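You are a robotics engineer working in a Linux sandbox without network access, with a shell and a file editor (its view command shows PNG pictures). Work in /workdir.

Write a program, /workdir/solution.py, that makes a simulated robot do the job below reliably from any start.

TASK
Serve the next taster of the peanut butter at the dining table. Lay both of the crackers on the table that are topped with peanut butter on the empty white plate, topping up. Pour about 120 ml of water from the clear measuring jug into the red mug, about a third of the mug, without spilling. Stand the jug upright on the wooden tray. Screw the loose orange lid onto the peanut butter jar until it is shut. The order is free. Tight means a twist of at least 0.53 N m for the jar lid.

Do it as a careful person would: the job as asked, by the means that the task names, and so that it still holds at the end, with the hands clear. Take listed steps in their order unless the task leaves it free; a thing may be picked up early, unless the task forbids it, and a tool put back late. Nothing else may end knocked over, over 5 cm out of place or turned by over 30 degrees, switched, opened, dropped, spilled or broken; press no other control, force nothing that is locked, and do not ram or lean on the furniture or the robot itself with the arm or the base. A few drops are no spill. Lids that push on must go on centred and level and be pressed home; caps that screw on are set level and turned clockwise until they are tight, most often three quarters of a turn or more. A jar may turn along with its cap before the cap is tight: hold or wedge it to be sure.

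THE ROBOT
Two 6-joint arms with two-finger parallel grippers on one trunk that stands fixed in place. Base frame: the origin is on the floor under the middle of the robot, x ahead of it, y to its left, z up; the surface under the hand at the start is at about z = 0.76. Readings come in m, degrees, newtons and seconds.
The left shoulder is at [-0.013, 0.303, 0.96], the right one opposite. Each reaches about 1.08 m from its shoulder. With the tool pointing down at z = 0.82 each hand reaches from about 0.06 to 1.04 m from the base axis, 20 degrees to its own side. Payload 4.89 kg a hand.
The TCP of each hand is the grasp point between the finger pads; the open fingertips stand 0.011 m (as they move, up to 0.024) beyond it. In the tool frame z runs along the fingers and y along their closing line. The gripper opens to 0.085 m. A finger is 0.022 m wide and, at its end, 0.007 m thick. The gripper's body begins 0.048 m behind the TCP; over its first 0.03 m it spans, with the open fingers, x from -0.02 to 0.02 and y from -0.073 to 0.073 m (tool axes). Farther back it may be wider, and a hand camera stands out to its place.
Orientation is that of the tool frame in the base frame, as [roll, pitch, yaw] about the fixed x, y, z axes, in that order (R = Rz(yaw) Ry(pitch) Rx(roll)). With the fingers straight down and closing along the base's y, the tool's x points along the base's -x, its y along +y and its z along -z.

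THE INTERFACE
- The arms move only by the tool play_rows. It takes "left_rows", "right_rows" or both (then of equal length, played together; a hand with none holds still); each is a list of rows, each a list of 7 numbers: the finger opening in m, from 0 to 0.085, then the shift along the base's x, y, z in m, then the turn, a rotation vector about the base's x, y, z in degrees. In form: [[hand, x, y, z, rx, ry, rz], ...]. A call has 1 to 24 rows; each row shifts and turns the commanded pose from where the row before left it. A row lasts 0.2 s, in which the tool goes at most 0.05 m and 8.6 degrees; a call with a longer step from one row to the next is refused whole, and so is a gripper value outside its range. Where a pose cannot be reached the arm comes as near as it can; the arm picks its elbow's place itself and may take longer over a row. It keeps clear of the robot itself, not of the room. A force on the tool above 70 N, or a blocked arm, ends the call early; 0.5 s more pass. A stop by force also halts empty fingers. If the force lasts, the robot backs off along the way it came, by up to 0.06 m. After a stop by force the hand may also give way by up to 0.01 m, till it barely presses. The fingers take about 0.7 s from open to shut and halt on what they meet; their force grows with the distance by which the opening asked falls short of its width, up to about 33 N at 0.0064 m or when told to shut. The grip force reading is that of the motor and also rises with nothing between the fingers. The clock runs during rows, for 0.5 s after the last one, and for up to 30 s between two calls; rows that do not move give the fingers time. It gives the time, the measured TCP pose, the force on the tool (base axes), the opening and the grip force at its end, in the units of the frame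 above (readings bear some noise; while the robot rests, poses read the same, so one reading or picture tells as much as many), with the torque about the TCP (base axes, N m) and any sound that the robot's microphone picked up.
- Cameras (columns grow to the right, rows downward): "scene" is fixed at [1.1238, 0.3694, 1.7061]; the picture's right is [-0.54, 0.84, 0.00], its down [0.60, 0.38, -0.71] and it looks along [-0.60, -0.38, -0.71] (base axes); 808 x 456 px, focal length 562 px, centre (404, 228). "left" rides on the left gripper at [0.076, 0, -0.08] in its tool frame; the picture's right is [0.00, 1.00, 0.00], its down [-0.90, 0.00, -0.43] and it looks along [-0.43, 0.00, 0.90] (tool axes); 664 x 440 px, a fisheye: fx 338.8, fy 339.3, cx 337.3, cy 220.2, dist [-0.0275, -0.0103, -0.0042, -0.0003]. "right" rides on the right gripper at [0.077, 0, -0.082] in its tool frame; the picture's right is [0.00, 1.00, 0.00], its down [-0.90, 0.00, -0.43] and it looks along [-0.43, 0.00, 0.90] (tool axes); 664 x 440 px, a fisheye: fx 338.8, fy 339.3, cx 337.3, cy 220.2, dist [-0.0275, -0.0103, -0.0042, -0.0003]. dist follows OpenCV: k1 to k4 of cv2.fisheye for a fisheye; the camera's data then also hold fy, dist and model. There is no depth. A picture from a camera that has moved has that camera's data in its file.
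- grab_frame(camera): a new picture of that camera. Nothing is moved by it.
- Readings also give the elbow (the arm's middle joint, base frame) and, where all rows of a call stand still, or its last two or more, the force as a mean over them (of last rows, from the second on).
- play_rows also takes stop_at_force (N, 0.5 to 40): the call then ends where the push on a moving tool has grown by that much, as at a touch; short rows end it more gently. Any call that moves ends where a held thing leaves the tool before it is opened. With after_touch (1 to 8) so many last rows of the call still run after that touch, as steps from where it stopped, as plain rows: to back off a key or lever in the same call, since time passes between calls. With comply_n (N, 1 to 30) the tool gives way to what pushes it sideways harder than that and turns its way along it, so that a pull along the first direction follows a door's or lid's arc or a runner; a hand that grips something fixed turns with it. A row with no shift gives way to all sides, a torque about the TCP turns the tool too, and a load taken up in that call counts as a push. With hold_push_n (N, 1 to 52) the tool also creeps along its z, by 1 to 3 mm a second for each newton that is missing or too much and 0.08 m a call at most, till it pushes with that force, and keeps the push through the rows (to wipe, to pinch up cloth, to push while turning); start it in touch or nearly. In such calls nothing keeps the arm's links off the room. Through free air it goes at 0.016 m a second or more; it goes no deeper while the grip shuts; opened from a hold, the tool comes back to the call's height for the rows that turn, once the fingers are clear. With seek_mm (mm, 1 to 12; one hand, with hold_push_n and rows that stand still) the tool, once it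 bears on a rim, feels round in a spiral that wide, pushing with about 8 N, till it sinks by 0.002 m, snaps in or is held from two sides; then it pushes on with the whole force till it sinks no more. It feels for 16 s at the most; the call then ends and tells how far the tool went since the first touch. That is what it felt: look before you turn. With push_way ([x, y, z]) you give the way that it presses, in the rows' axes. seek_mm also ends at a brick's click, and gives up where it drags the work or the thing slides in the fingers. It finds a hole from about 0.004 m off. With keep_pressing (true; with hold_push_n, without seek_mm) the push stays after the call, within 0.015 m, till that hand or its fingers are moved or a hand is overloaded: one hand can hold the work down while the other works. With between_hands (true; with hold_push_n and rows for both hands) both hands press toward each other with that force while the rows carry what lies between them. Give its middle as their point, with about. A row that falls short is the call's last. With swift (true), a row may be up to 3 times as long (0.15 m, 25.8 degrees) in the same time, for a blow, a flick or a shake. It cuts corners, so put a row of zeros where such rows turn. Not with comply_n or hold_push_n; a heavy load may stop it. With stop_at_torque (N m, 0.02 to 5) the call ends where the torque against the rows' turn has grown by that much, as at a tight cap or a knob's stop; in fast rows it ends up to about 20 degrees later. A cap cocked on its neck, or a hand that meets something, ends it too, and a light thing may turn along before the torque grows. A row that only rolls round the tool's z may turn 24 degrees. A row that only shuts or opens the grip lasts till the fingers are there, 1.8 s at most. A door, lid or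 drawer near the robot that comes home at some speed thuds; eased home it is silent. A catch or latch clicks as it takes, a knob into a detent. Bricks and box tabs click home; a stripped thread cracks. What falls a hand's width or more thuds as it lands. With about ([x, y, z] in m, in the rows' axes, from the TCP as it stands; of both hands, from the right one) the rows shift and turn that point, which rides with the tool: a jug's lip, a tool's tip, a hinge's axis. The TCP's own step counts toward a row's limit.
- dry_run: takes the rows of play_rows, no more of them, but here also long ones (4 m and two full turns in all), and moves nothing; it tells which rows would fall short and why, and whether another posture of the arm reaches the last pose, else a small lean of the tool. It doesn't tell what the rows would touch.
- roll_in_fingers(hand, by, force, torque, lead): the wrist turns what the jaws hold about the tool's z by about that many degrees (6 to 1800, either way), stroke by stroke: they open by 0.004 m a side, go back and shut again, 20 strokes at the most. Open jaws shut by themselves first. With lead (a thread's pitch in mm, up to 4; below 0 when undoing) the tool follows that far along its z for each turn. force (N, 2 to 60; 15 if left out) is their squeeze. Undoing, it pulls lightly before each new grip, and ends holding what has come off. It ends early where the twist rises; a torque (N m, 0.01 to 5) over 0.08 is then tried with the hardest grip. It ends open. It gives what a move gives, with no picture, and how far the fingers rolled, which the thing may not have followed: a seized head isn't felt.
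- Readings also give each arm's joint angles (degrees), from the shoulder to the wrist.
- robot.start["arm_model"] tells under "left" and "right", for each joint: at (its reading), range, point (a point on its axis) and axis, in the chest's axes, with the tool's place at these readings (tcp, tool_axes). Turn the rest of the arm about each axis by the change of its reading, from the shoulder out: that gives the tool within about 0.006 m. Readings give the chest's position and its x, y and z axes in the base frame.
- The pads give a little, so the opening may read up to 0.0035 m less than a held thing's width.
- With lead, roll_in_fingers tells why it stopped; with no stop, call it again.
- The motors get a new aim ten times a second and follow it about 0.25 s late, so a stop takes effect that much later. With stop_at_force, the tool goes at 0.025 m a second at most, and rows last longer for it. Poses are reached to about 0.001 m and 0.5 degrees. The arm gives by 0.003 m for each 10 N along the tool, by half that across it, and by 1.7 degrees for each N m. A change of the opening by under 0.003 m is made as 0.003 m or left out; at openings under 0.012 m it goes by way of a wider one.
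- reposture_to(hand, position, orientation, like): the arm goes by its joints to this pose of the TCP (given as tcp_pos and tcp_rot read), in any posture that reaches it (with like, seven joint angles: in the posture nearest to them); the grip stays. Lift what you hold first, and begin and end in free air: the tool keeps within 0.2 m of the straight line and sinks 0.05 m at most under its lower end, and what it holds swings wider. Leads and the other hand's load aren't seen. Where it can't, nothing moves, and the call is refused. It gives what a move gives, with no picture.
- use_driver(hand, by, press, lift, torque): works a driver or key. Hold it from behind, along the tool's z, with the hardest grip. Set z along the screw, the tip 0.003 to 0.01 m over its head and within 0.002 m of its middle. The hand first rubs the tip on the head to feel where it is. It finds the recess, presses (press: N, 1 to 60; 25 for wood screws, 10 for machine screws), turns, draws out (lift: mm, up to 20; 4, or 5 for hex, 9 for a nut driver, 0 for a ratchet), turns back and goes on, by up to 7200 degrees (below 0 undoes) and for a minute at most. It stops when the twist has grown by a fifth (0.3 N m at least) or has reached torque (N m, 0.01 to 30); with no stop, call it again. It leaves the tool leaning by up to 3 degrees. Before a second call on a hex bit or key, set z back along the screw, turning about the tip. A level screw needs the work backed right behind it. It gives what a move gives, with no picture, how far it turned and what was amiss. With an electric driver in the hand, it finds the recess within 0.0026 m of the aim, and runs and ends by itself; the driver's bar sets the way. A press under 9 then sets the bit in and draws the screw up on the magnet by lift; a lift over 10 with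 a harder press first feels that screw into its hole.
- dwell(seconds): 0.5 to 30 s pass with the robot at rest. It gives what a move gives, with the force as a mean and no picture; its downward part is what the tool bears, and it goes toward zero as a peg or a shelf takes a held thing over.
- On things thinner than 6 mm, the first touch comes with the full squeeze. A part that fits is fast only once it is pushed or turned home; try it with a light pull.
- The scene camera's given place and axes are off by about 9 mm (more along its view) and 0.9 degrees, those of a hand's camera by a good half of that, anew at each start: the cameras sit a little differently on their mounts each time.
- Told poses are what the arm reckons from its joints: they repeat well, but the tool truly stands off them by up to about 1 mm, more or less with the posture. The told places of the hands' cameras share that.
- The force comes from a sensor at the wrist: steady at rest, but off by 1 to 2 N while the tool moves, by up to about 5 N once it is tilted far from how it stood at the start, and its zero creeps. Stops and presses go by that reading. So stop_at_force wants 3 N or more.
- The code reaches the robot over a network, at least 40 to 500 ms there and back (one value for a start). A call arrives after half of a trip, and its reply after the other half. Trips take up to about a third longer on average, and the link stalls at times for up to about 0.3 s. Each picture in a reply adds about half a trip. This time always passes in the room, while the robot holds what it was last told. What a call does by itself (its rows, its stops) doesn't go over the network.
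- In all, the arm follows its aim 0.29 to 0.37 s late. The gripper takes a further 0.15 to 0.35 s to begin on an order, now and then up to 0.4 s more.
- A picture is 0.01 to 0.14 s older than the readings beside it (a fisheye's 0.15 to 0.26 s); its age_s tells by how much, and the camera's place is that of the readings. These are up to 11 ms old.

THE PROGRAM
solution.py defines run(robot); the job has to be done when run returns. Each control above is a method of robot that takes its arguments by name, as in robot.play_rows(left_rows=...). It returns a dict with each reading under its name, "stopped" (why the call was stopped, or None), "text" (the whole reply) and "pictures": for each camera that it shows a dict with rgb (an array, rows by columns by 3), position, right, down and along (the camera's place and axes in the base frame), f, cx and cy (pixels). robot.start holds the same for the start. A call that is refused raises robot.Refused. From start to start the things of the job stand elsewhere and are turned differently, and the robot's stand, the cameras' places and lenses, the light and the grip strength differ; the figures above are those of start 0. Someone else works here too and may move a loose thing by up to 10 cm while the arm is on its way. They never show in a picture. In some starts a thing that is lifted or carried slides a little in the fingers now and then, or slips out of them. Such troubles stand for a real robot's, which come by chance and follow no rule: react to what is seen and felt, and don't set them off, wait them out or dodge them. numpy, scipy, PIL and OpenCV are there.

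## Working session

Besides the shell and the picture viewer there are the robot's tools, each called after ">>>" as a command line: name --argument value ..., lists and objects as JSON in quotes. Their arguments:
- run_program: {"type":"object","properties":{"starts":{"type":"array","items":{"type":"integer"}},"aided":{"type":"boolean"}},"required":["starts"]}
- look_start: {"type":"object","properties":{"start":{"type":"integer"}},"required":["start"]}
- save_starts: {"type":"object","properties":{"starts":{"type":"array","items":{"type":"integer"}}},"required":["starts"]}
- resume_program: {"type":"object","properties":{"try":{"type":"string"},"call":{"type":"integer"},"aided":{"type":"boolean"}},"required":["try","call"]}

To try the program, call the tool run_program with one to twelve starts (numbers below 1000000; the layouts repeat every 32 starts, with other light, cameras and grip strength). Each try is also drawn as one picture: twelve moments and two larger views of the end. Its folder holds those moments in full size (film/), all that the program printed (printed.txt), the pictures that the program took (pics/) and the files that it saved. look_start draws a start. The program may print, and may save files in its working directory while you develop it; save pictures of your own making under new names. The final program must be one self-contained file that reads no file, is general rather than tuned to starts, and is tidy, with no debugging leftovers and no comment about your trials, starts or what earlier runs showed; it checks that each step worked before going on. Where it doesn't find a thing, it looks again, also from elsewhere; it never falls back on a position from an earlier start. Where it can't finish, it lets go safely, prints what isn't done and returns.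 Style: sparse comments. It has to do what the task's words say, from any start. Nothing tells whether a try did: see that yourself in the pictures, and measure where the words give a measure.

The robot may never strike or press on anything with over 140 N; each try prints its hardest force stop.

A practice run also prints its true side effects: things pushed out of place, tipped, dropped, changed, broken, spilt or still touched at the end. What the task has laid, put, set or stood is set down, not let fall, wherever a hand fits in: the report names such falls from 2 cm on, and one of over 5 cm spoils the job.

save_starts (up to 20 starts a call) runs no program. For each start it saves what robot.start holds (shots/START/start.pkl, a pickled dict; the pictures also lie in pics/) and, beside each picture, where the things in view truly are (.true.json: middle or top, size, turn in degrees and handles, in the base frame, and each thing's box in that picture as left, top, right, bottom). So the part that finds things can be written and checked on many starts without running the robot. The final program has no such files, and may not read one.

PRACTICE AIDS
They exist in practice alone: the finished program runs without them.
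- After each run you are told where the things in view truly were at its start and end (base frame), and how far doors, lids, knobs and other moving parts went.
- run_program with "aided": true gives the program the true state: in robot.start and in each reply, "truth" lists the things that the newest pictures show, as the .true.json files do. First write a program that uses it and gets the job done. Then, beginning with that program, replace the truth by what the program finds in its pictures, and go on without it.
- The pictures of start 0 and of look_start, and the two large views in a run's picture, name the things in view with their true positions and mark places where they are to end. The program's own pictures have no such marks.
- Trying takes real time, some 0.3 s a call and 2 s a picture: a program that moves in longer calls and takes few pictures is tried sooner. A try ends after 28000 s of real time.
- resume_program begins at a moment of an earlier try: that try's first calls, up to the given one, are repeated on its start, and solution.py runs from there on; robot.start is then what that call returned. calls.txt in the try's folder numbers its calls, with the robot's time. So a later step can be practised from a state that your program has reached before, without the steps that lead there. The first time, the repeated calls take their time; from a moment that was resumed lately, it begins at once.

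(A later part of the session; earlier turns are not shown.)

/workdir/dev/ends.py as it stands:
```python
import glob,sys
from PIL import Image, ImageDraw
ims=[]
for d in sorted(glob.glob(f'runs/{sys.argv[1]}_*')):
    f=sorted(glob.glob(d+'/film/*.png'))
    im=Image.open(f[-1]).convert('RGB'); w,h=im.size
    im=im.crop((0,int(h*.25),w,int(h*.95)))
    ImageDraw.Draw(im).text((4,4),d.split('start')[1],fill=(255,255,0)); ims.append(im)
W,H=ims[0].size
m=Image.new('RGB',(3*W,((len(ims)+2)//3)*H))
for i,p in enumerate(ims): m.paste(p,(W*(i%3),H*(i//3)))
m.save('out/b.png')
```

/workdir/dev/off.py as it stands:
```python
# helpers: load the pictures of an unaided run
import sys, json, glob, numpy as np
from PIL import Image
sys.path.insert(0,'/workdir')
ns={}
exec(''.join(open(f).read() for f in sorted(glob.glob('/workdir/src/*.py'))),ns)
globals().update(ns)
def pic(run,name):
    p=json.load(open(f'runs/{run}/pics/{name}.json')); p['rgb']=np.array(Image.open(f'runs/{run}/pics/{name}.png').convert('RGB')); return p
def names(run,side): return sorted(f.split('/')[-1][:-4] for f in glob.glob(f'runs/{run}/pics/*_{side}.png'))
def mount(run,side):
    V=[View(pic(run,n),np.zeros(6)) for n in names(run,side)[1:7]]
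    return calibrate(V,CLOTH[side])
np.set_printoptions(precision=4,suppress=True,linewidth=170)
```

>>> run_program --starts '[126147,127460,128773,130086,131399,132712,134025,135338,136651,137964]'

```text
start 126147: the program ran to its end; ended at 631 s after 359 calls; force stops 0; side effects: none; picture: runs/049_start126147/film.png
truly, at the start (base frame, m): topped cracker middle [0.499, -0.4, 0.762], turned 133.0 degrees; snack plate middle [0.62, -0.08, 0.77], turned 180.0 degrees; topped cracker middle [0.523, -0.484, 0.762], turned -170.0 degrees; measuring jug middle [0.372, -0.157, 0.832], turned -98.0 degrees; mug middle [0.323, 0.18, 0.807], turned 131.0 degrees; wooden tray middle [0.349, 0.417, 0.791], turned -177.0 degrees; peanut butter jar middle [0.639, -0.548, 0.808], turned -63.0 degrees; mini pumpkin middle [0.39, -0.728, 0.957], turned -160.0 degrees; peanut butter dollop middle [0.498, -0.4, 0.769]; peanut butter dollop middle [0.524, -0.485, 0.768]; frozen button middle [0.443, -0.674, 0.837], slid to -0.0 (shut 0.0, open 0.002); pine cone middle [0.629, -0.709, 0.943], turned -160.0 degrees; pepper shaker cap middle [0.603, -0.682, 0.864], turned 180.0 degrees; teaspoon middle [0.705, 0.085, 0.767], turned -85.0 degrees; browning dial middle [0.37, -0.657, 0.809], turned to 100.0 degrees (shut 0.0, open 250.0); reheat button middle [0.443, -0.674, 0.813], slid to -0.0 (shut 0.0, open 0.002)
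truly, at the end (base frame, m): topped cracker middle [0.629, -0.046, 0.768], turned -104.0 degrees; snack plate middle [0.62, -0.08, 0.77], turned 180.0 degrees; topped cracker middle [0.611, -0.114, 0.768], turned 164.0 degrees; measuring jug middle [0.312, 0.421, 0.841], turned -120.0 degrees; mug middle [0.323, 0.18, 0.807], turned 131.0 degrees; wooden tray middle [0.349, 0.417, 0.791], turned -177.0 degrees; peanut butter jar middle [0.64, -0.55, 0.808], turned -60.0 degrees; brew button middle [0.82, -0.662, 1.02], slid to -0.0 (shut 0.0, open 0.002); jar lid middle [0.64, -0.55, 0.85], turned -111.0 degrees; pine cone middle [0.629, -0.709, 0.943], turned -160.0 degrees; pepper shaker cap middle [0.603, -0.682, 0.864], turned 180.0 degrees; salt shaker cap middle [0.663, -0.682, 0.864], turned 180.0 degrees; coffee maker lid middle [0.842, -0.797, 1.103], turned to -0.0 degrees (shut 0.0, open 100.0)
truly, parts that move: frozen button slides from 0 (shut) to 2 (open) mm: -0 at the start, -0 to -0 on the way, -0 at the end; browning dial turns from 0 (shut) to 250 (open) degrees: 100 at the start, 100 to 100 on the way, 100 at the end; reheat button slides from 0 (shut) to 2 (open) mm: -0 at the start, -0 to -0 on the way, -0 at the end; brew button slides from 0 (shut) to 2 (open) mm: -0 at the start, -0 to -0 on the way, -0 at the end; stop button slides from 0 (shut) to 2 (open) mm: -0 at the start, -0 to -0 on the way, -0 at the end; strong button slides from 0 (shut) to 2 (open) mm: -0 at the start, -0 to -0 on the way, -0 at the end; coffee maker lid turns from 0 (shut) to 100 (open) degrees: -0 at the start, -0 to -0 on the way, -0 at the end; cancel button slides from 0 (shut) to 2 (open) mm: -0 at the start, -0 to -0 on the way, -0 at the end

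start 127460: the program ran to its end; ended at 879 s after 458 calls; force stops 0; side effects: none; picture: runs/049_start127460/film.png
truly, at the start (base frame, m): topped cracker middle [0.476, -0.163, 0.762], turned 3.0 degrees; snack plate middle [0.62, -0.08, 0.77], turned -180.0 degrees; topped cracker middle [0.525, -0.423, 0.762], turned 170.0 degrees; measuring jug middle [0.342, -0.287, 0.832], turned -164.0 degrees; mug middle [0.273, 0.074, 0.807], turned 144.0 degrees; wooden tray middle [0.369, 0.327, 0.791], turned -169.0 degrees; peanut butter jar middle [0.724, -0.505, 0.808], turned 146.0 degrees; mini pumpkin middle [0.39, -0.728, 0.957], turned -160.0 degrees; pine cone middle [0.629, -0.709, 0.943], turned -160.0 degrees; frozen button middle [0.443, -0.674, 0.837], slid to -0.0 (shut 0.0, open 0.002); pepper shaker cap middle [0.603, -0.682, 0.864], turned -180.0 degrees; silk flower bunch middle [0.374, -0.855, 1.049], turned 180.0 degrees; reheat button middle [0.443, -0.674, 0.813], slid to -0.0 (shut 0.0, open 0.002); peanut butter dollop middle [0.526, -0.424, 0.768]; browning dial middle [0.371, -0.656, 0.809], turned to 100.0 degrees (shut 0.0, open 250.0); peanut butter dollop middle [0.477, -0.163, 0.769]
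truly, at the end (base frame, m): topped cracker middle [0.63, -0.047, 0.768], turned 74.0 degrees; snack plate middle [0.62, -0.08, 0.77], turned -180.0 degrees; topped cracker middle [0.61, -0.111, 0.768], turned -107.0 degrees; measuring jug middle [0.371, 0.334, 0.841], turned -103.0 degrees; mug middle [0.273, 0.074, 0.807], turned 144.0 degrees; wooden tray middle [0.369, 0.327, 0.791], turned -169.0 degrees; peanut butter jar middle [0.723, -0.505, 0.808], turned 135.0 degrees; brew button middle [0.82, -0.662, 1.02], slid to -0.0 (shut 0.0, open 0.002); jar lid middle [0.723, -0.505, 0.85], turned -5.0 degrees; pine cone middle [0.629, -0.709, 0.943], turned -160.0 degrees; pepper shaker cap middle [0.603, -0.682, 0.864], turned -180.0 degrees; salt shaker cap middle [0.663, -0.682, 0.864], turned -180.0 degrees; coffee maker lid middle [0.842, -0.796, 1.103], turned to -0.0 degrees (shut 0.0, open 100.0)
truly, parts that move: frozen button slides from 0 (shut) to 2 (open) mm: -0 at the start, -0 to -0 on the way, -0 at the end; reheat button slides from 0 (shut) to 2 (open) mm: -0 at the start, -0 to -0 on the way, -0 at the end; browning dial turns from 0 (shut) to 250 (open) degrees: 100 at the start, 100 to 100 on the way, 100 at the end; stop button slides from 0 (shut) to 2 (open) mm: -0 at the start, -0 to -0 on the way, -0 at the end; strong button slides from 0 (shut) to 2 (open) mm: -0 at the start, -0 to -0 on the way, -0 at the end; brew button slides from 0 (shut) to 2 (open) mm: -0 at the start, -0 to -0 on the way, -0 at the end; coffee maker lid turns from 0 (shut) to 100 (open) degrees: -0 at the start, -0 to -0 on the way, -0 at the end; cancel button slides from 0 (shut) to 2 (open) mm: -0 at the start, -0 to -0 on the way, -0 at the end
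Trouble: the cracker slipped out of the right hand
Trouble: the cracker slipped out of the right hand

start 128773: the program ran to its end; ended at 724 s after 349 calls; force stops 0; side effects: none; picture: runs/049_start128773/film.png
truly, at the start (base frame, m): topped cracker middle [0.611, -0.46, 0.762], turned -159.0 degrees; snack plate middle [0.67, -0.03, 0.77], turned -180.0 degrees; topped cracker middle [0.589, -0.37, 0.762], turned -165.0 degrees; measuring jug middle [0.413, -0.218, 0.832], turned 101.0 degrees; mug middle [0.377, 0.124, 0.807], turned -15.0 degrees; wooden tray middle [0.451, 0.334, 0.791], turned -6.0 degrees; peanut butter jar middle [0.887, -0.197, 0.808], turned 35.0 degrees; mini pumpkin middle [0.44, -0.678, 0.957], turned -160.0 degrees; mug middle [0.735, 0.305, 0.807], turned 150.0 degrees; teaspoon middle [0.755, 0.135, 0.767], turned -85.0 degrees; peanut butter dollop middle [0.59, -0.37, 0.768]; pine cone middle [0.679, -0.659, 0.943], turned -160.0 degrees; peanut butter dollop middle [0.61, -0.46, 0.769]; pepper shaker cap middle [0.653, -0.632, 0.864], turned -180.0 degrees; frozen button middle [0.493, -0.624, 0.837], slid to -0.0 (shut 0.0, open 0.002); teaspoon middle [0.812, 0.14, 0.767], turned -92.0 degrees
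truly, at the end (base frame, m): topped cracker middle [0.663, -0.063, 0.768], turned 168.0 degrees; snack plate middle [0.67, -0.03, 0.77], turned -180.0 degrees; topped cracker middle [0.675, 0.004, 0.768], turned 172.0 degrees; measuring jug middle [0.444, 0.329, 0.841], turned 15.0 degrees; mug middle [0.377, 0.124, 0.807], turned -15.0 degrees; wooden tray middle [0.451, 0.334, 0.791], turned -6.0 degrees; peanut butter jar middle [0.888, -0.198, 0.808], turned 32.0 degrees; pine cone middle [0.679, -0.659, 0.943], turned -160.0 degrees; pepper shaker cap middle [0.653, -0.632, 0.864], turned -180.0 degrees; mini pumpkin middle [0.44, -0.678, 0.957], turned -160.0 degrees; salt shaker cap middle [0.713, -0.632, 0.864], turned -180.0 degrees; painted pumpkin middle [0.642, -0.768, 0.983], turned 180.0 degrees; vinegar cruet cap middle [0.655, -0.692, 0.864], turned 180.0 degrees; frozen button middle [0.493, -0.624, 0.837], slid to -0.0 (shut 0.0, open 0.002); coffee maker lid middle [0.892, -0.746, 1.103], turned to -0.0 degrees (shut 0.0, open 100.0); oil cruet cap middle [0.715, -0.692, 0.864], turned 180.0 degrees
truly, parts that move: frozen button slides from 0 (shut) to 2 (open) mm: -0 at the start, -0 to -0 on the way, -0 at the end; stop button slides from 0 (shut) to 2 (open) mm: -0 at the start, -0 to -0 on the way, -0 at the end; strong button slides from 0 (shut) to 2 (open) mm: -0 at the start, -0 to -0 on the way, -0 at the end; coffee maker lid turns from 0 (shut) to 100 (open) degrees: -0 at the start, -0 to -0 on the way, -0 at the end; brew button slides from 0 (shut) to 2 (open) mm: -0 at the start, -0 to -0 on the way, -0 at the end; reheat button slides from 0 (shut) to 2 (open) mm: -0 at the start, -0 to -0 on the way, -0 at the end; browning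 dial turns from 0 (shut) to 250 (open) degrees: 100 at the start, 100 to 100 on the way, 100 at the end; cancel button slides from 0 (shut) to 2 (open) mm: -0 at the start, -0 to -0 on the way, -0 at the end

start 130086: the program ran to its end; ended at 688 s after 359 calls; force stops 0; side effects: none; picture: runs/049_start130086/film.png
truly, at the start (base frame, m): topped cracker middle [0.604, -0.506, 0.762], turned 46.0 degrees; snack plate middle [0.67, -0.08, 0.77], turned -180.0 degrees; topped cracker middle [0.539, -0.233, 0.762], turned -78.0 degrees; measuring jug middle [0.324, -0.214, 0.832], turned 117.0 degrees; mug middle [0.31, -0.004, 0.807], turned -131.0 degrees; wooden tray middle [0.434, 0.419, 0.791], turned -43.0 degrees; peanut butter jar middle [0.692, -0.385, 0.808], turned 9.0 degrees; mini pumpkin middle [0.44, -0.728, 0.957], turned -160.0 degrees; frozen button middle [0.493, -0.674, 0.837], slid to -0.0 (shut 0.0, open 0.002); silk flower bunch middle [0.424, -0.855, 1.049], turned 180.0 degrees; browning dial middle [0.421, -0.656, 0.809], turned to 100.0 degrees (shut 0.0, open 250.0); reheat button middle [0.493, -0.674, 0.813], slid to -0.0 (shut 0.0, open 0.002); pine cone middle [0.679, -0.709, 0.943], turned -160.0 degrees; peanut butter dollop middle [0.605, -0.505, 0.769]; pepper shaker cap middle [0.653, -0.682, 0.864], turned -180.0 degrees; cancel button middle [0.493, -0.674, 0.789], slid to -0.0 (shut 0.0, open 0.002)
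truly, at the end (base frame, m): topped cracker middle [0.665, -0.113, 0.768], turned 169.0 degrees; snack plate middle [0.67, -0.08, 0.77], turned 180.0 degrees; topped cracker middle [0.677, -0.045, 0.768], turned -9.0 degrees; measuring jug middle [0.434, 0.41, 0.841], turned 15.0 degrees; mug middle [0.31, -0.004, 0.807], turned -131.0 degrees; wooden tray middle [0.434, 0.419, 0.791], turned -43.0 degrees; peanut butter jar middle [0.692, -0.388, 0.808], turned 5.0 degrees; jar lid middle [0.692, -0.388, 0.85], turned -93.0 degrees; pine cone middle [0.679, -0.709, 0.943], turned -160.0 degrees; pepper shaker cap middle [0.653, -0.682, 0.864], turned -180.0 degrees; salt shaker cap middle [0.713, -0.682, 0.864], turned -180.0 degrees; mini pumpkin middle [0.44, -0.728, 0.957], turned -160.0 degrees
truly, parts that move: frozen button slides from 0 (shut) to 2 (open) mm: -0 at the start, -0 to -0 on the way, -0 at the end; browning dial turns from 0 (shut) to 250 (open) degrees: 100 at the start, 100 to 100 on the way, 100 at the end; reheat button slides from 0 (shut) to 2 (open) mm: -0 at the start, -0 to -0 on the way, -0 at the end; cancel button slides from 0 (shut) to 2 (open) mm: -0 at the start, -0 to -0 on the way, -0 at the end; brew button slides from 0 (shut) to 2 (open) mm: -0 at the start, -0 to -0 on the way, -0 at the end

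start 131399: the program ran to its end; ended at 843 s after 420 calls; force stops 0; side effects: none; picture: runs/049_start131399/film.png
truly, at the start (base frame, m): topped cracker middle [0.636, -0.4, 0.762], turned 159.0 degrees; snack plate middle [0.67, -0.03, 0.77], turned -180.0 degrees; topped cracker middle [0.566, -0.208, 0.762], turned -172.0 degrees; measuring jug middle [0.341, -0.149, 0.832], turned -3.0 degrees; mug middle [0.347, 0.114, 0.807], turned -80.0 degrees; wooden tray middle [0.426, 0.371, 0.791], turned 158.0 degrees; peanut butter jar middle [0.749, -0.237, 0.808], turned -67.0 degrees; pine cone middle [0.679, -0.659, 0.943], turned -160.0 degrees; pepper shaker cap middle [0.653, -0.632, 0.864], turned -180.0 degrees; mini pumpkin middle [0.44, -0.678, 0.957], turned -160.0 degrees; salt shaker cap middle [0.713, -0.632, 0.864], turned -180.0 degrees; brew button middle [0.87, -0.612, 1.02], slid to -0.0 (shut 0.0, open 0.002); frozen button middle [0.493, -0.624, 0.837], slid to -0.0 (shut 0.0, open 0.002); peanut butter dollop middle [0.635, -0.4, 0.769]; vinegar cruet cap middle [0.655, -0.692, 0.864], turned 180.0 degrees; painted pumpkin middle [0.642, -0.768, 0.983], turned 180.0 degrees
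truly, at the end (base frame, m): topped cracker middle [0.703, -0.007, 0.768], turned -55.0 degrees; snack plate middle [0.67, -0.03, 0.77], turned -180.0 degrees; topped cracker middle [0.646, -0.047, 0.768], turned -114.0 degrees; measuring jug middle [0.424, 0.375, 0.841], turned -121.0 degrees; mug middle [0.347, 0.114, 0.807], turned -80.0 degrees; wooden tray middle [0.426, 0.371, 0.791], turned 158.0 degrees; peanut butter jar middle [0.749, -0.237, 0.808], turned -75.0 degrees; pine cone middle [0.679, -0.659, 0.943], turned -160.0 degrees; pepper shaker cap middle [0.653, -0.632, 0.864], turned -180.0 degrees; mini pumpkin middle [0.44, -0.678, 0.957], turned -160.0 degrees; salt shaker cap middle [0.713, -0.632, 0.864], turned -180.0 degrees; jar lid middle [0.749, -0.237, 0.85], turned -1.0 degrees; painted pumpkin middle [0.642, -0.768, 0.983], turned 180.0 degrees; vinegar cruet cap middle [0.655, -0.692, 0.864], turned 180.0 degrees; frozen button middle [0.493, -0.624, 0.837], slid to -0.0 (shut 0.0, open 0.002); coffee maker lid middle [0.892, -0.746, 1.103], turned to -0.0 degrees (shut 0.0, open 100.0)
truly, parts that move: brew button slides from 0 (shut) to 2 (open) mm: -0 at the start, -0 to -0 on the way, -0 at the end; frozen button slides from 0 (shut) to 2 (open) mm: -0 at the start, -0 to -0 on the way, -0 at the end; stop button slides from 0 (shut) to 2 (open) mm: -0 at the start, -0 to -0 on the way, -0 at the end; strong button slides from 0 (shut) to 2 (open) mm: -0 at the start, -0 to -0 on the way, -0 at the end; coffee maker lid turns from 0 (shut) to 100 (open) degrees: -0 at the start, -0 to -0 on the way, -0 at the end; reheat button slides from 0 (shut) to 2 (open) mm: -0 at the start, -0 to -0 on the way, -0 at the end; browning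 dial turns from 0 (shut) to 250 (open) degrees: 100 at the start, 100 to 100 on the way, 100 at the end; toaster lever slides from 0 (shut) to 60 (open) mm: -0 at the start, -0 to -0 on the way, -0 at the end
Trouble: the jar slid in the fingers
Trouble: the cracker slipped out of the right hand
Trouble: the cracker slipped out of the right hand

start 132712: the program ran to its end; ended at 680 s after 357 calls; force stops 0; side effects: none; picture: runs/049_start132712/film.png
truly, at the start (base frame, m): topped cracker middle [0.676, -0.452, 0.762], turned 112.0 degrees; snack plate middle [0.67, -0.08, 0.77], turned 180.0 degrees; topped cracker middle [0.55, -0.48, 0.762], turned 167.0 degrees; measuring jug middle [0.424, -0.078, 0.832], turned 92.0 degrees; mug middle [0.434, 0.198, 0.807], turned -107.0 degrees; wooden tray middle [0.397, 0.439, 0.791], turned 169.0 degrees; peanut butter jar middle [0.844, -0.147, 0.808], turned 113.0 degrees; mug middle [0.735, 0.255, 0.807], turned 150.0 degrees; peanut butter dollop middle [0.55, -0.481, 0.768]; jar lid middle [0.648, -0.256, 0.77], turned 180.0 degrees
truly, at the end (base frame, m): topped cracker middle [0.679, -0.049, 0.768], turned 73.0 degrees; snack plate middle [0.67, -0.08, 0.77], turned 180.0 degrees; topped cracker middle [0.66, -0.112, 0.768], turned -107.0 degrees; measuring jug middle [0.348, 0.438, 0.841], turned 44.0 degrees; mug middle [0.434, 0.198, 0.807], turned -107.0 degrees; wooden tray middle [0.397, 0.439, 0.791], turned 169.0 degrees; peanut butter jar middle [0.844, -0.147, 0.808], turned 111.0 degrees; pine cone middle [0.679, -0.709, 0.943], turned -160.0 degrees; pepper shaker cap middle [0.653, -0.682, 0.864], turned 180.0 degrees; salt shaker cap middle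 [0.713, -0.682, 0.864], turned 180.0 degrees; mini pumpkin middle [0.44, -0.728, 0.957], turned -160.0 degrees
truly, parts that move: stop button slides from 0 (shut) to 2 (open) mm: -0 at the start, -0 to -0 on the way, -0 at the end; brew button slides from 0 (shut) to 2 (open) mm: -0 at the start, -0 to -0 on the way, -0 at the end; frozen button slides from 0 (shut) to 2 (open) mm: -0 at the start, -0 to -0 on the way, -0 at the end; reheat button slides from 0 (shut) to 2 (open) mm: -0 at the start, -0 to -0 on the way, -0 at the end; strong button slides from 0 (shut) to 2 (open) mm: -0 at the start, -0 to -0 on the way, -0 at the end; cancel button slides from 0 (shut) to 2 (open) mm: -0 at the start, -0 to -0 on the way, -0 at the end; browning dial turns from 0 (shut) to 250 (open) degrees: 100 at the start, 100 to 100 on the way, 100 at the end

start 134025: the program ran to its end; ended at 794 s after 397 calls; force stops 0; side effects: none; picture: runs/049_start134025/film.png
truly, at the start (base frame, m): topped cracker middle [0.567, -0.583, 0.762], turned -22.0 degrees; snack plate middle [0.62, -0.13, 0.77], turned -180.0 degrees; topped cracker middle [0.494, -0.319, 0.762], turned 168.0 degrees; measuring jug middle [0.281, -0.103, 0.832], turned 148.0 degrees; mug middle [0.26, 0.081, 0.807], turned -57.0 degrees; wooden tray middle [0.363, 0.343, 0.791], turned 171.0 degrees; peanut butter jar middle [0.742, -0.431, 0.808], turned 73.0 degrees; peanut butter dollop middle [0.568, -0.583, 0.769]; mini pumpkin middle [0.39, -0.778, 0.957], turned -160.0 degrees; peanut butter dollop middle [0.494, -0.32, 0.768]; frozen button middle [0.443, -0.724, 0.837], slid to -0.0 (shut 0.0, open 0.002); pine cone middle [0.629, -0.759, 0.943],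 turned -160.0 degrees; pepper shaker cap middle [0.603, -0.732, 0.864], turned -180.0 degrees; reheat button middle [0.443, -0.724, 0.813], slid to -0.0 (shut 0.0, open 0.002); jar lid middle [0.599, -0.306, 0.77], turned -180.0 degrees; browning dial middle [0.371, -0.706, 0.809], turned to 100.0 degrees (shut 0.0, open 250.0)
truly, at the end (base frame, m): topped cracker middle [0.616, -0.159, 0.768], turned 82.0 degrees; snack plate middle [0.62, -0.13, 0.77], turned 180.0 degrees; topped cracker middle [0.624, -0.093, 0.768], turned -97.0 degrees; measuring jug middle [0.354, 0.336, 0.841], turned 15.0 degrees; mug middle [0.26, 0.081, 0.807], turned -57.0 degrees; wooden tray middle [0.363, 0.343, 0.791], turned 171.0 degrees; peanut butter jar middle [0.745, -0.434, 0.808], turned 58.0 degrees; jar lid middle [0.745, -0.434, 0.85], turned 173.0 degrees; brew button middle [0.82, -0.712, 1.02], slid to -0.0 (shut 0.0, open 0.002); pine cone middle [0.629, -0.759, 0.943], turned -160.0 degrees; tasting card middle [0.67, -0.368, 0.76], its own corners [[0.766, -0.321, 0.76], [0.597, -0.29, 0.76], [0.574, -0.414, 0.76], [0.743, -0.445, 0.76]], 100% lying open
truly, parts that move: frozen button slides from 0 (shut) to 2 (open) mm: -0 at the start, -0 to -0 on the way, -0 at the end; reheat button slides from 0 (shut) to 2 (open) mm: -0 at the start, -0 to -0 on the way, -0 at the end; browning dial turns from 0 (shut) to 250 (open) degrees: 100 at the start, 100 to 100 on the way, 100 at the end; brew button slides from 0 (shut) to 2 (open) mm: -0 at the start, -0 to -0 on the way, -0 at the end; stop button slides from 0 (shut) to 2 (open) mm: -0 at the start, -0 to -0 on the way, -0 at the end; strong button slides from 0 (shut) to 2 (open) mm: -0 at the start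, -0 to -0 on the way, -0 at the end; cancel button slides from 0 (shut) to 2 (open) mm: -0 at the start, -0 to -0 on the way, -0 at the end

start 135338: the program ran to its end; ended at 628 s after 356 calls; force stops 0; side effects: none; picture: runs/049_start135338/film.png
truly, at the start (base frame, m): topped cracker middle [0.506, -0.334, 0.762], turned -168.0 degrees; snack plate middle [0.62, -0.08, 0.77], turned -180.0 degrees; topped cracker middle [0.505, -0.247, 0.762], turned 69.0 degrees; measuring jug middle [0.401, -0.059, 0.832], turned 11.0 degrees; mug middle [0.275, 0.087, 0.807], turned 13.0 degrees; wooden tray middle [0.404, 0.445, 0.791], turned -10.0 degrees; peanut butter jar middle [0.529, -0.458, 0.808], turned -25.0 degrees; mini pumpkin middle [0.39, -0.728, 0.957], turned -160.0 degrees; pine cone middle [0.629, -0.709, 0.943], turned -160.0 degrees; pepper shaker cap middle [0.603, -0.682, 0.864], turned -180.0 degrees; silk flower bunch middle [0.374, -0.855, 1.049], turned 180.0 degrees; frozen button middle [0.443, -0.674, 0.837], slid to -0.0 (shut 0.0, open 0.002); brew button middle [0.82, -0.662, 1.02], slid to -0.0 (shut 0.0, open 0.002); painted pumpkin middle [0.592, -0.818, 0.983], turned 180.0 degrees; salt shaker cap middle [0.663, -0.682, 0.864], turned -180.0 degrees; reheat button middle [0.443, -0.674, 0.813], slid to -0.0 (shut 0.0, open 0.002)
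truly, at the end (base frame, m): topped cracker middle [0.606, -0.109, 0.768], turned -119.0 degrees; snack plate middle [0.62, -0.08, 0.77], turned -180.0 degrees; topped cracker middle [0.637, -0.047, 0.768], turned 64.0 degrees; measuring jug middle [0.396, 0.441, 0.841], turned 15.0 degrees; mug middle [0.275, 0.087, 0.807], turned 13.0 degrees; wooden tray middle [0.404, 0.445, 0.791], turned -10.0 degrees; peanut butter jar middle [0.531, -0.46, 0.808], turned -28.0 degrees; jar lid middle [0.531, -0.46, 0.85], turned -176.0 degrees; brew button middle [0.82, -0.662, 1.02], slid to -0.0 (shut 0.0, open 0.002); pine cone middle [0.629, -0.709, 0.943], turned -160.0 degrees; pepper shaker cap middle [0.603, -0.682, 0.864], turned -180.0 degrees; salt shaker cap middle [0.663, -0.682, 0.864], turned -180.0 degrees; coffee maker lid middle [0.842, -0.796, 1.103], turned to -0.0 degrees (shut 0.0, open 100.0)
truly, parts that move: frozen button slides from 0 (shut) to 2 (open) mm: -0 at the start, -0 to -0 on the way, -0 at the end; brew button slides from 0 (shut) to 2 (open) mm: -0 at the start, -0 to -0 on the way, -0 at the end; reheat button slides from 0 (shut) to 2 (open) mm: -0 at the start, -0 to -0 on the way, -0 at the end; stop button slides from 0 (shut) to 2 (open) mm: -0 at the start, -0 to -0 on the way, -0 at the end; coffee maker lid turns from 0 (shut) to 100 (open) degrees: -0 at the start, -0 to -0 on the way, -0 at the end; browning dial turns from 0 (shut) to 250 (open) degrees: 100 at the start, 100 to 100 on the way, 100 at the end; cancel button slides from 0 (shut) to 2 (open) mm: -0 at the start, -0 to -0 on the way, -0 at the end

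start 136651: the program ran to its end; ended at 766 s after 373 calls; force stops 0; side effects: none; picture: runs/049_start136651/film.png
truly, at the start (base frame, m): topped cracker middle [0.576, -0.491, 0.762], turned 39.0 degrees; snack plate middle [0.62, -0.08, 0.77], turned 180.0 degrees; topped cracker middle [0.477, -0.195, 0.762], turned 79.0 degrees; measuring jug middle [0.369, -0.316, 0.832], turned 171.0 degrees; mug middle [0.401, 0.148, 0.807], turned 129.0 degrees; wooden tray middle [0.423, 0.435, 0.791], turned -179.0 degrees; peanut butter jar middle [0.768, -0.373, 0.808], turned 141.0 degrees; pine cone middle [0.629, -0.709, 0.943], turned -160.0 degrees; mini pumpkin middle [0.39, -0.728, 0.957], turned -160.0 degrees; pepper shaker cap middle [0.603, -0.682, 0.864], turned 180.0 degrees; salt shaker cap middle [0.663, -0.682, 0.864], turned 180.0 degrees; painted pumpkin middle [0.592, -0.818, 0.983], turned 180.0 degrees; brew button middle [0.82, -0.662, 1.02], slid to -0.0 (shut 0.0, open 0.002); frozen button middle [0.443, -0.674, 0.837], slid to -0.0 (shut 0.0, open 0.002); vinegar cruet cap middle [0.604, -0.742, 0.864], turned 180.0 degrees; oil cruet cap middle [0.665, -0.742, 0.864], turned 180.0 degrees
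truly, at the end (base frame, m): topped cracker middle [0.617, -0.111, 0.768], turned -9.0 degrees; snack plate middle [0.62, -0.08, 0.77], turned 180.0 degrees; topped cracker middle [0.624, -0.045, 0.768], turned 83.0 degrees; measuring jug middle [0.415, 0.424, 0.841], turned 30.0 degrees; mug middle [0.401, 0.148, 0.807], turned 129.0 degrees; wooden tray middle [0.423, 0.435, 0.791], turned -179.0 degrees; peanut butter jar middle [0.767, -0.375, 0.808], turned 134.0 degrees; brew button middle [0.82, -0.662, 1.02], slid to -0.0 (shut 0.0, open 0.002); jar lid middle [0.767, -0.375, 0.85], turned -151.0 degrees; pine cone middle [0.629, -0.709, 0.943], turned -160.0 degrees; pepper shaker cap middle [0.603, -0.682, 0.864], turned 180.0 degrees; salt shaker cap middle [0.663, -0.682, 0.864], turned 180.0 degrees; coffee maker lid middle [0.842, -0.797, 1.103], turned to -0.0 degrees (shut 0.0, open 100.0)
truly, parts that move: brew button slides from 0 (shut) to 2 (open) mm: -0 at the start, -0 to -0 on the way, -0 at the end; frozen button slides from 0 (shut) to 2 (open) mm: -0 at the start, -0 to -0 on the way, -0 at the end; stop button slides from 0 (shut) to 2 (open) mm: -0 at the start, -0 to -0 on the way, -0 at the end; strong button slides from 0 (shut) to 2 (open) mm: -0 at the start, -0 to -0 on the way, -0 at the end; coffee maker lid turns from 0 (shut) to 100 (open) degrees: -0 at the start, -0 to -0 on the way, -0 at the end; browning dial turns from 0 (shut) to 250 (open) degrees: 100 at the start, 100 to 100 on the way, 100 at the end; cancel button slides from 0 (shut) to 2 (open) mm: -0 at the start, -0 to -0 on the way, -0 at the end; reheat button slides from 0 (shut) to 2 (open) mm: -0 at the start, -0 to -0 on the way, -0 at the end

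start 137964: the program ran to its end; ended at 711 s after 403 calls; force stops 0; side effects: none; picture: runs/049_start137964/film.png
truly, at the start (base frame, m): topped cracker middle [0.703, -0.466, 0.762], turned 95.0 degrees; snack plate middle [0.67, -0.08, 0.77], turned 180.0 degrees; topped cracker middle [0.523, -0.423, 0.762], turned 88.0 degrees; measuring jug middle [0.489, -0.121, 0.832], turned 90.0 degrees; mug middle [0.435, 0.068, 0.807], turned 116.0 degrees; wooden tray middle [0.418, 0.39, 0.791], turned 170.0 degrees; peanut butter jar middle [0.746, -0.337, 0.808], turned 68.0 degrees; mug middle [0.735, 0.255, 0.807], turned 150.0 degrees; peanut butter dollop middle [0.522, -0.424, 0.768]; mini pumpkin middle [0.44, -0.728, 0.957], turned -160.0 degrees; teaspoon middle [0.755, 0.085, 0.767], turned -85.0 degrees; frozen button middle [0.493, -0.674, 0.837], slid to -0.0 (shut 0.0, open 0.002); teaspoon middle [0.812, 0.09, 0.767], turned -92.0 degrees; pine cone middle [0.679, -0.709, 0.943], turned -160.0 degrees; pepper shaker cap middle [0.653, -0.682, 0.864], turned 180.0 degrees; browning dial middle [0.42, -0.657, 0.809], turned to 100.0 degrees (shut 0.0, open 250.0)
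truly, at the end (base frame, m): topped cracker middle [0.672, -0.115, 0.768], turned -180.0 degrees; snack plate middle [0.67, -0.08, 0.77], turned 180.0 degrees; topped cracker middle [0.669, -0.046, 0.768], turned -175.0 degrees; measuring jug middle [0.413, 0.383, 0.841], turned 30.0 degrees; mug middle [0.435, 0.068, 0.807], turned 116.0 degrees; wooden tray middle [0.418, 0.39, 0.791], turned 170.0 degrees; peanut butter jar middle [0.746, -0.339, 0.808], turned 58.0 degrees; jar lid middle [0.746, -0.339, 0.85], turned -155.0 degrees; pine cone middle [0.679, -0.709, 0.943], turned -160.0 degrees; pepper shaker cap middle [0.653, -0.682, 0.864], turned 180.0 degrees; salt shaker cap middle [0.713, -0.682, 0.864], turned 180.0 degrees; mini pumpkin middle [0.44, -0.728, 0.957], turned -160.0 degrees
truly, parts that move: frozen button slides from 0 (shut) to 2 (open) mm: -0 at the start, -0 to -0 on the way, -0 at the end; browning dial turns from 0 (shut) to 250 (open) degrees: 100 at the start, 100 to 100 on the way, 100 at the end; reheat button slides from 0 (shut) to 2 (open) mm: -0 at the start, -0 to -0 on the way, -0 at the end; brew button slides from 0 (shut) to 2 (open) mm: -0 at the start, -0 to -0 on the way, -0 at the end; cancel button slides from 0 (shut) to 2 (open) mm: -0 at the start, -0 to -0 on the way, -0 at the end
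```

```bash
cd /workdir && cat runs/049_*/printed.txt | sort | uniq -c; python3 dev/u1.py 049; python3 dev/ends.py 049; cat dev/u1.py | head -60
```

```text
      4 Trouble: the cracker slipped out of the right hand
      1 Trouble: the jar slid in the fingers
049_start126147 [0.3344 0.166 ] [93, 100, 100, 107, 119, 113] 165_left
049_start127460 [0.289  0.0644] [105, 115, 122, 131, 134, 132] 183_left
049_start128773 [0.359  0.1287] [104, 107, 111, 115, 129, 125] 163_left
049_start130086 [0.3221 0.0095] [78, 87, 91, 107, 118, 110] 157_left
049_start131399 [0.3429 0.1303] [104, 107, 107, 114, 123, 119] 172_left
049_start132712 [0.4397 0.2127] [100, 114, 114, 112, 120, 113] 174_left
049_start134025 [0.2488 0.0989] [96, 102, 108, 109, 114, 111] 175_left
049_start135338 [0.2571 0.0827] [99, 102, 109, 113, 122, 113] 165_left
049_start136651 [0.4117 0.134 ] [106, 114, 115, 118, 120, 117] 177_left
049_start137964 [0.4431 0.0521] [103, 111, 116, 118, 120, 117] 190_left
# u1.py RUN : from the pictures of unaided runs: water in the mug
exec(open('dev/off.py').read())
ims=[]
for d in sorted(glob.glob(f'runs/{sys.argv[1]}_*')):
    run=d.split('/')[1]; m=mount(run,'left'); N=names(run,'left')[7:]
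    V=[(n,View(pic(run,n),m)) for n in N]
    keys=[tuple(v.told[0].round(3)) for n,v in V]
    key=max(keys,key=keys.count); W=[x for x,k in zip(V,keys) if np.abs(np.subtract(k,key)).max()<.002]
    mug=max(Mug.find([W[0][1]],around(W[0][1].position,.16),2),key=lambda t:t.rating)
    ml=[mug.water([v]) for n,v in W]
    print(run,mug.position[:2],[None if x is None else round(x) for x in ml[-(99 if len(sys.argv)>2 else 6):]],W[-1][0])
    v=W[-1][1]; c=v.project(at_height(mug.position,.07)).round()
    ims.append(Image.fromarray(v.rgb).crop((c[0]-90,c[1]-90,c[0]+90,c[1]+90)).resize((300,300),Image.BICUBIC))
im=Image.new('RGB',(1500,300*((len(ims)+4)//5)))
for i,p in enumerate(ims): im.paste(p,(300*(i%5),300*(i//5)))
im.save('out/a.png')
```

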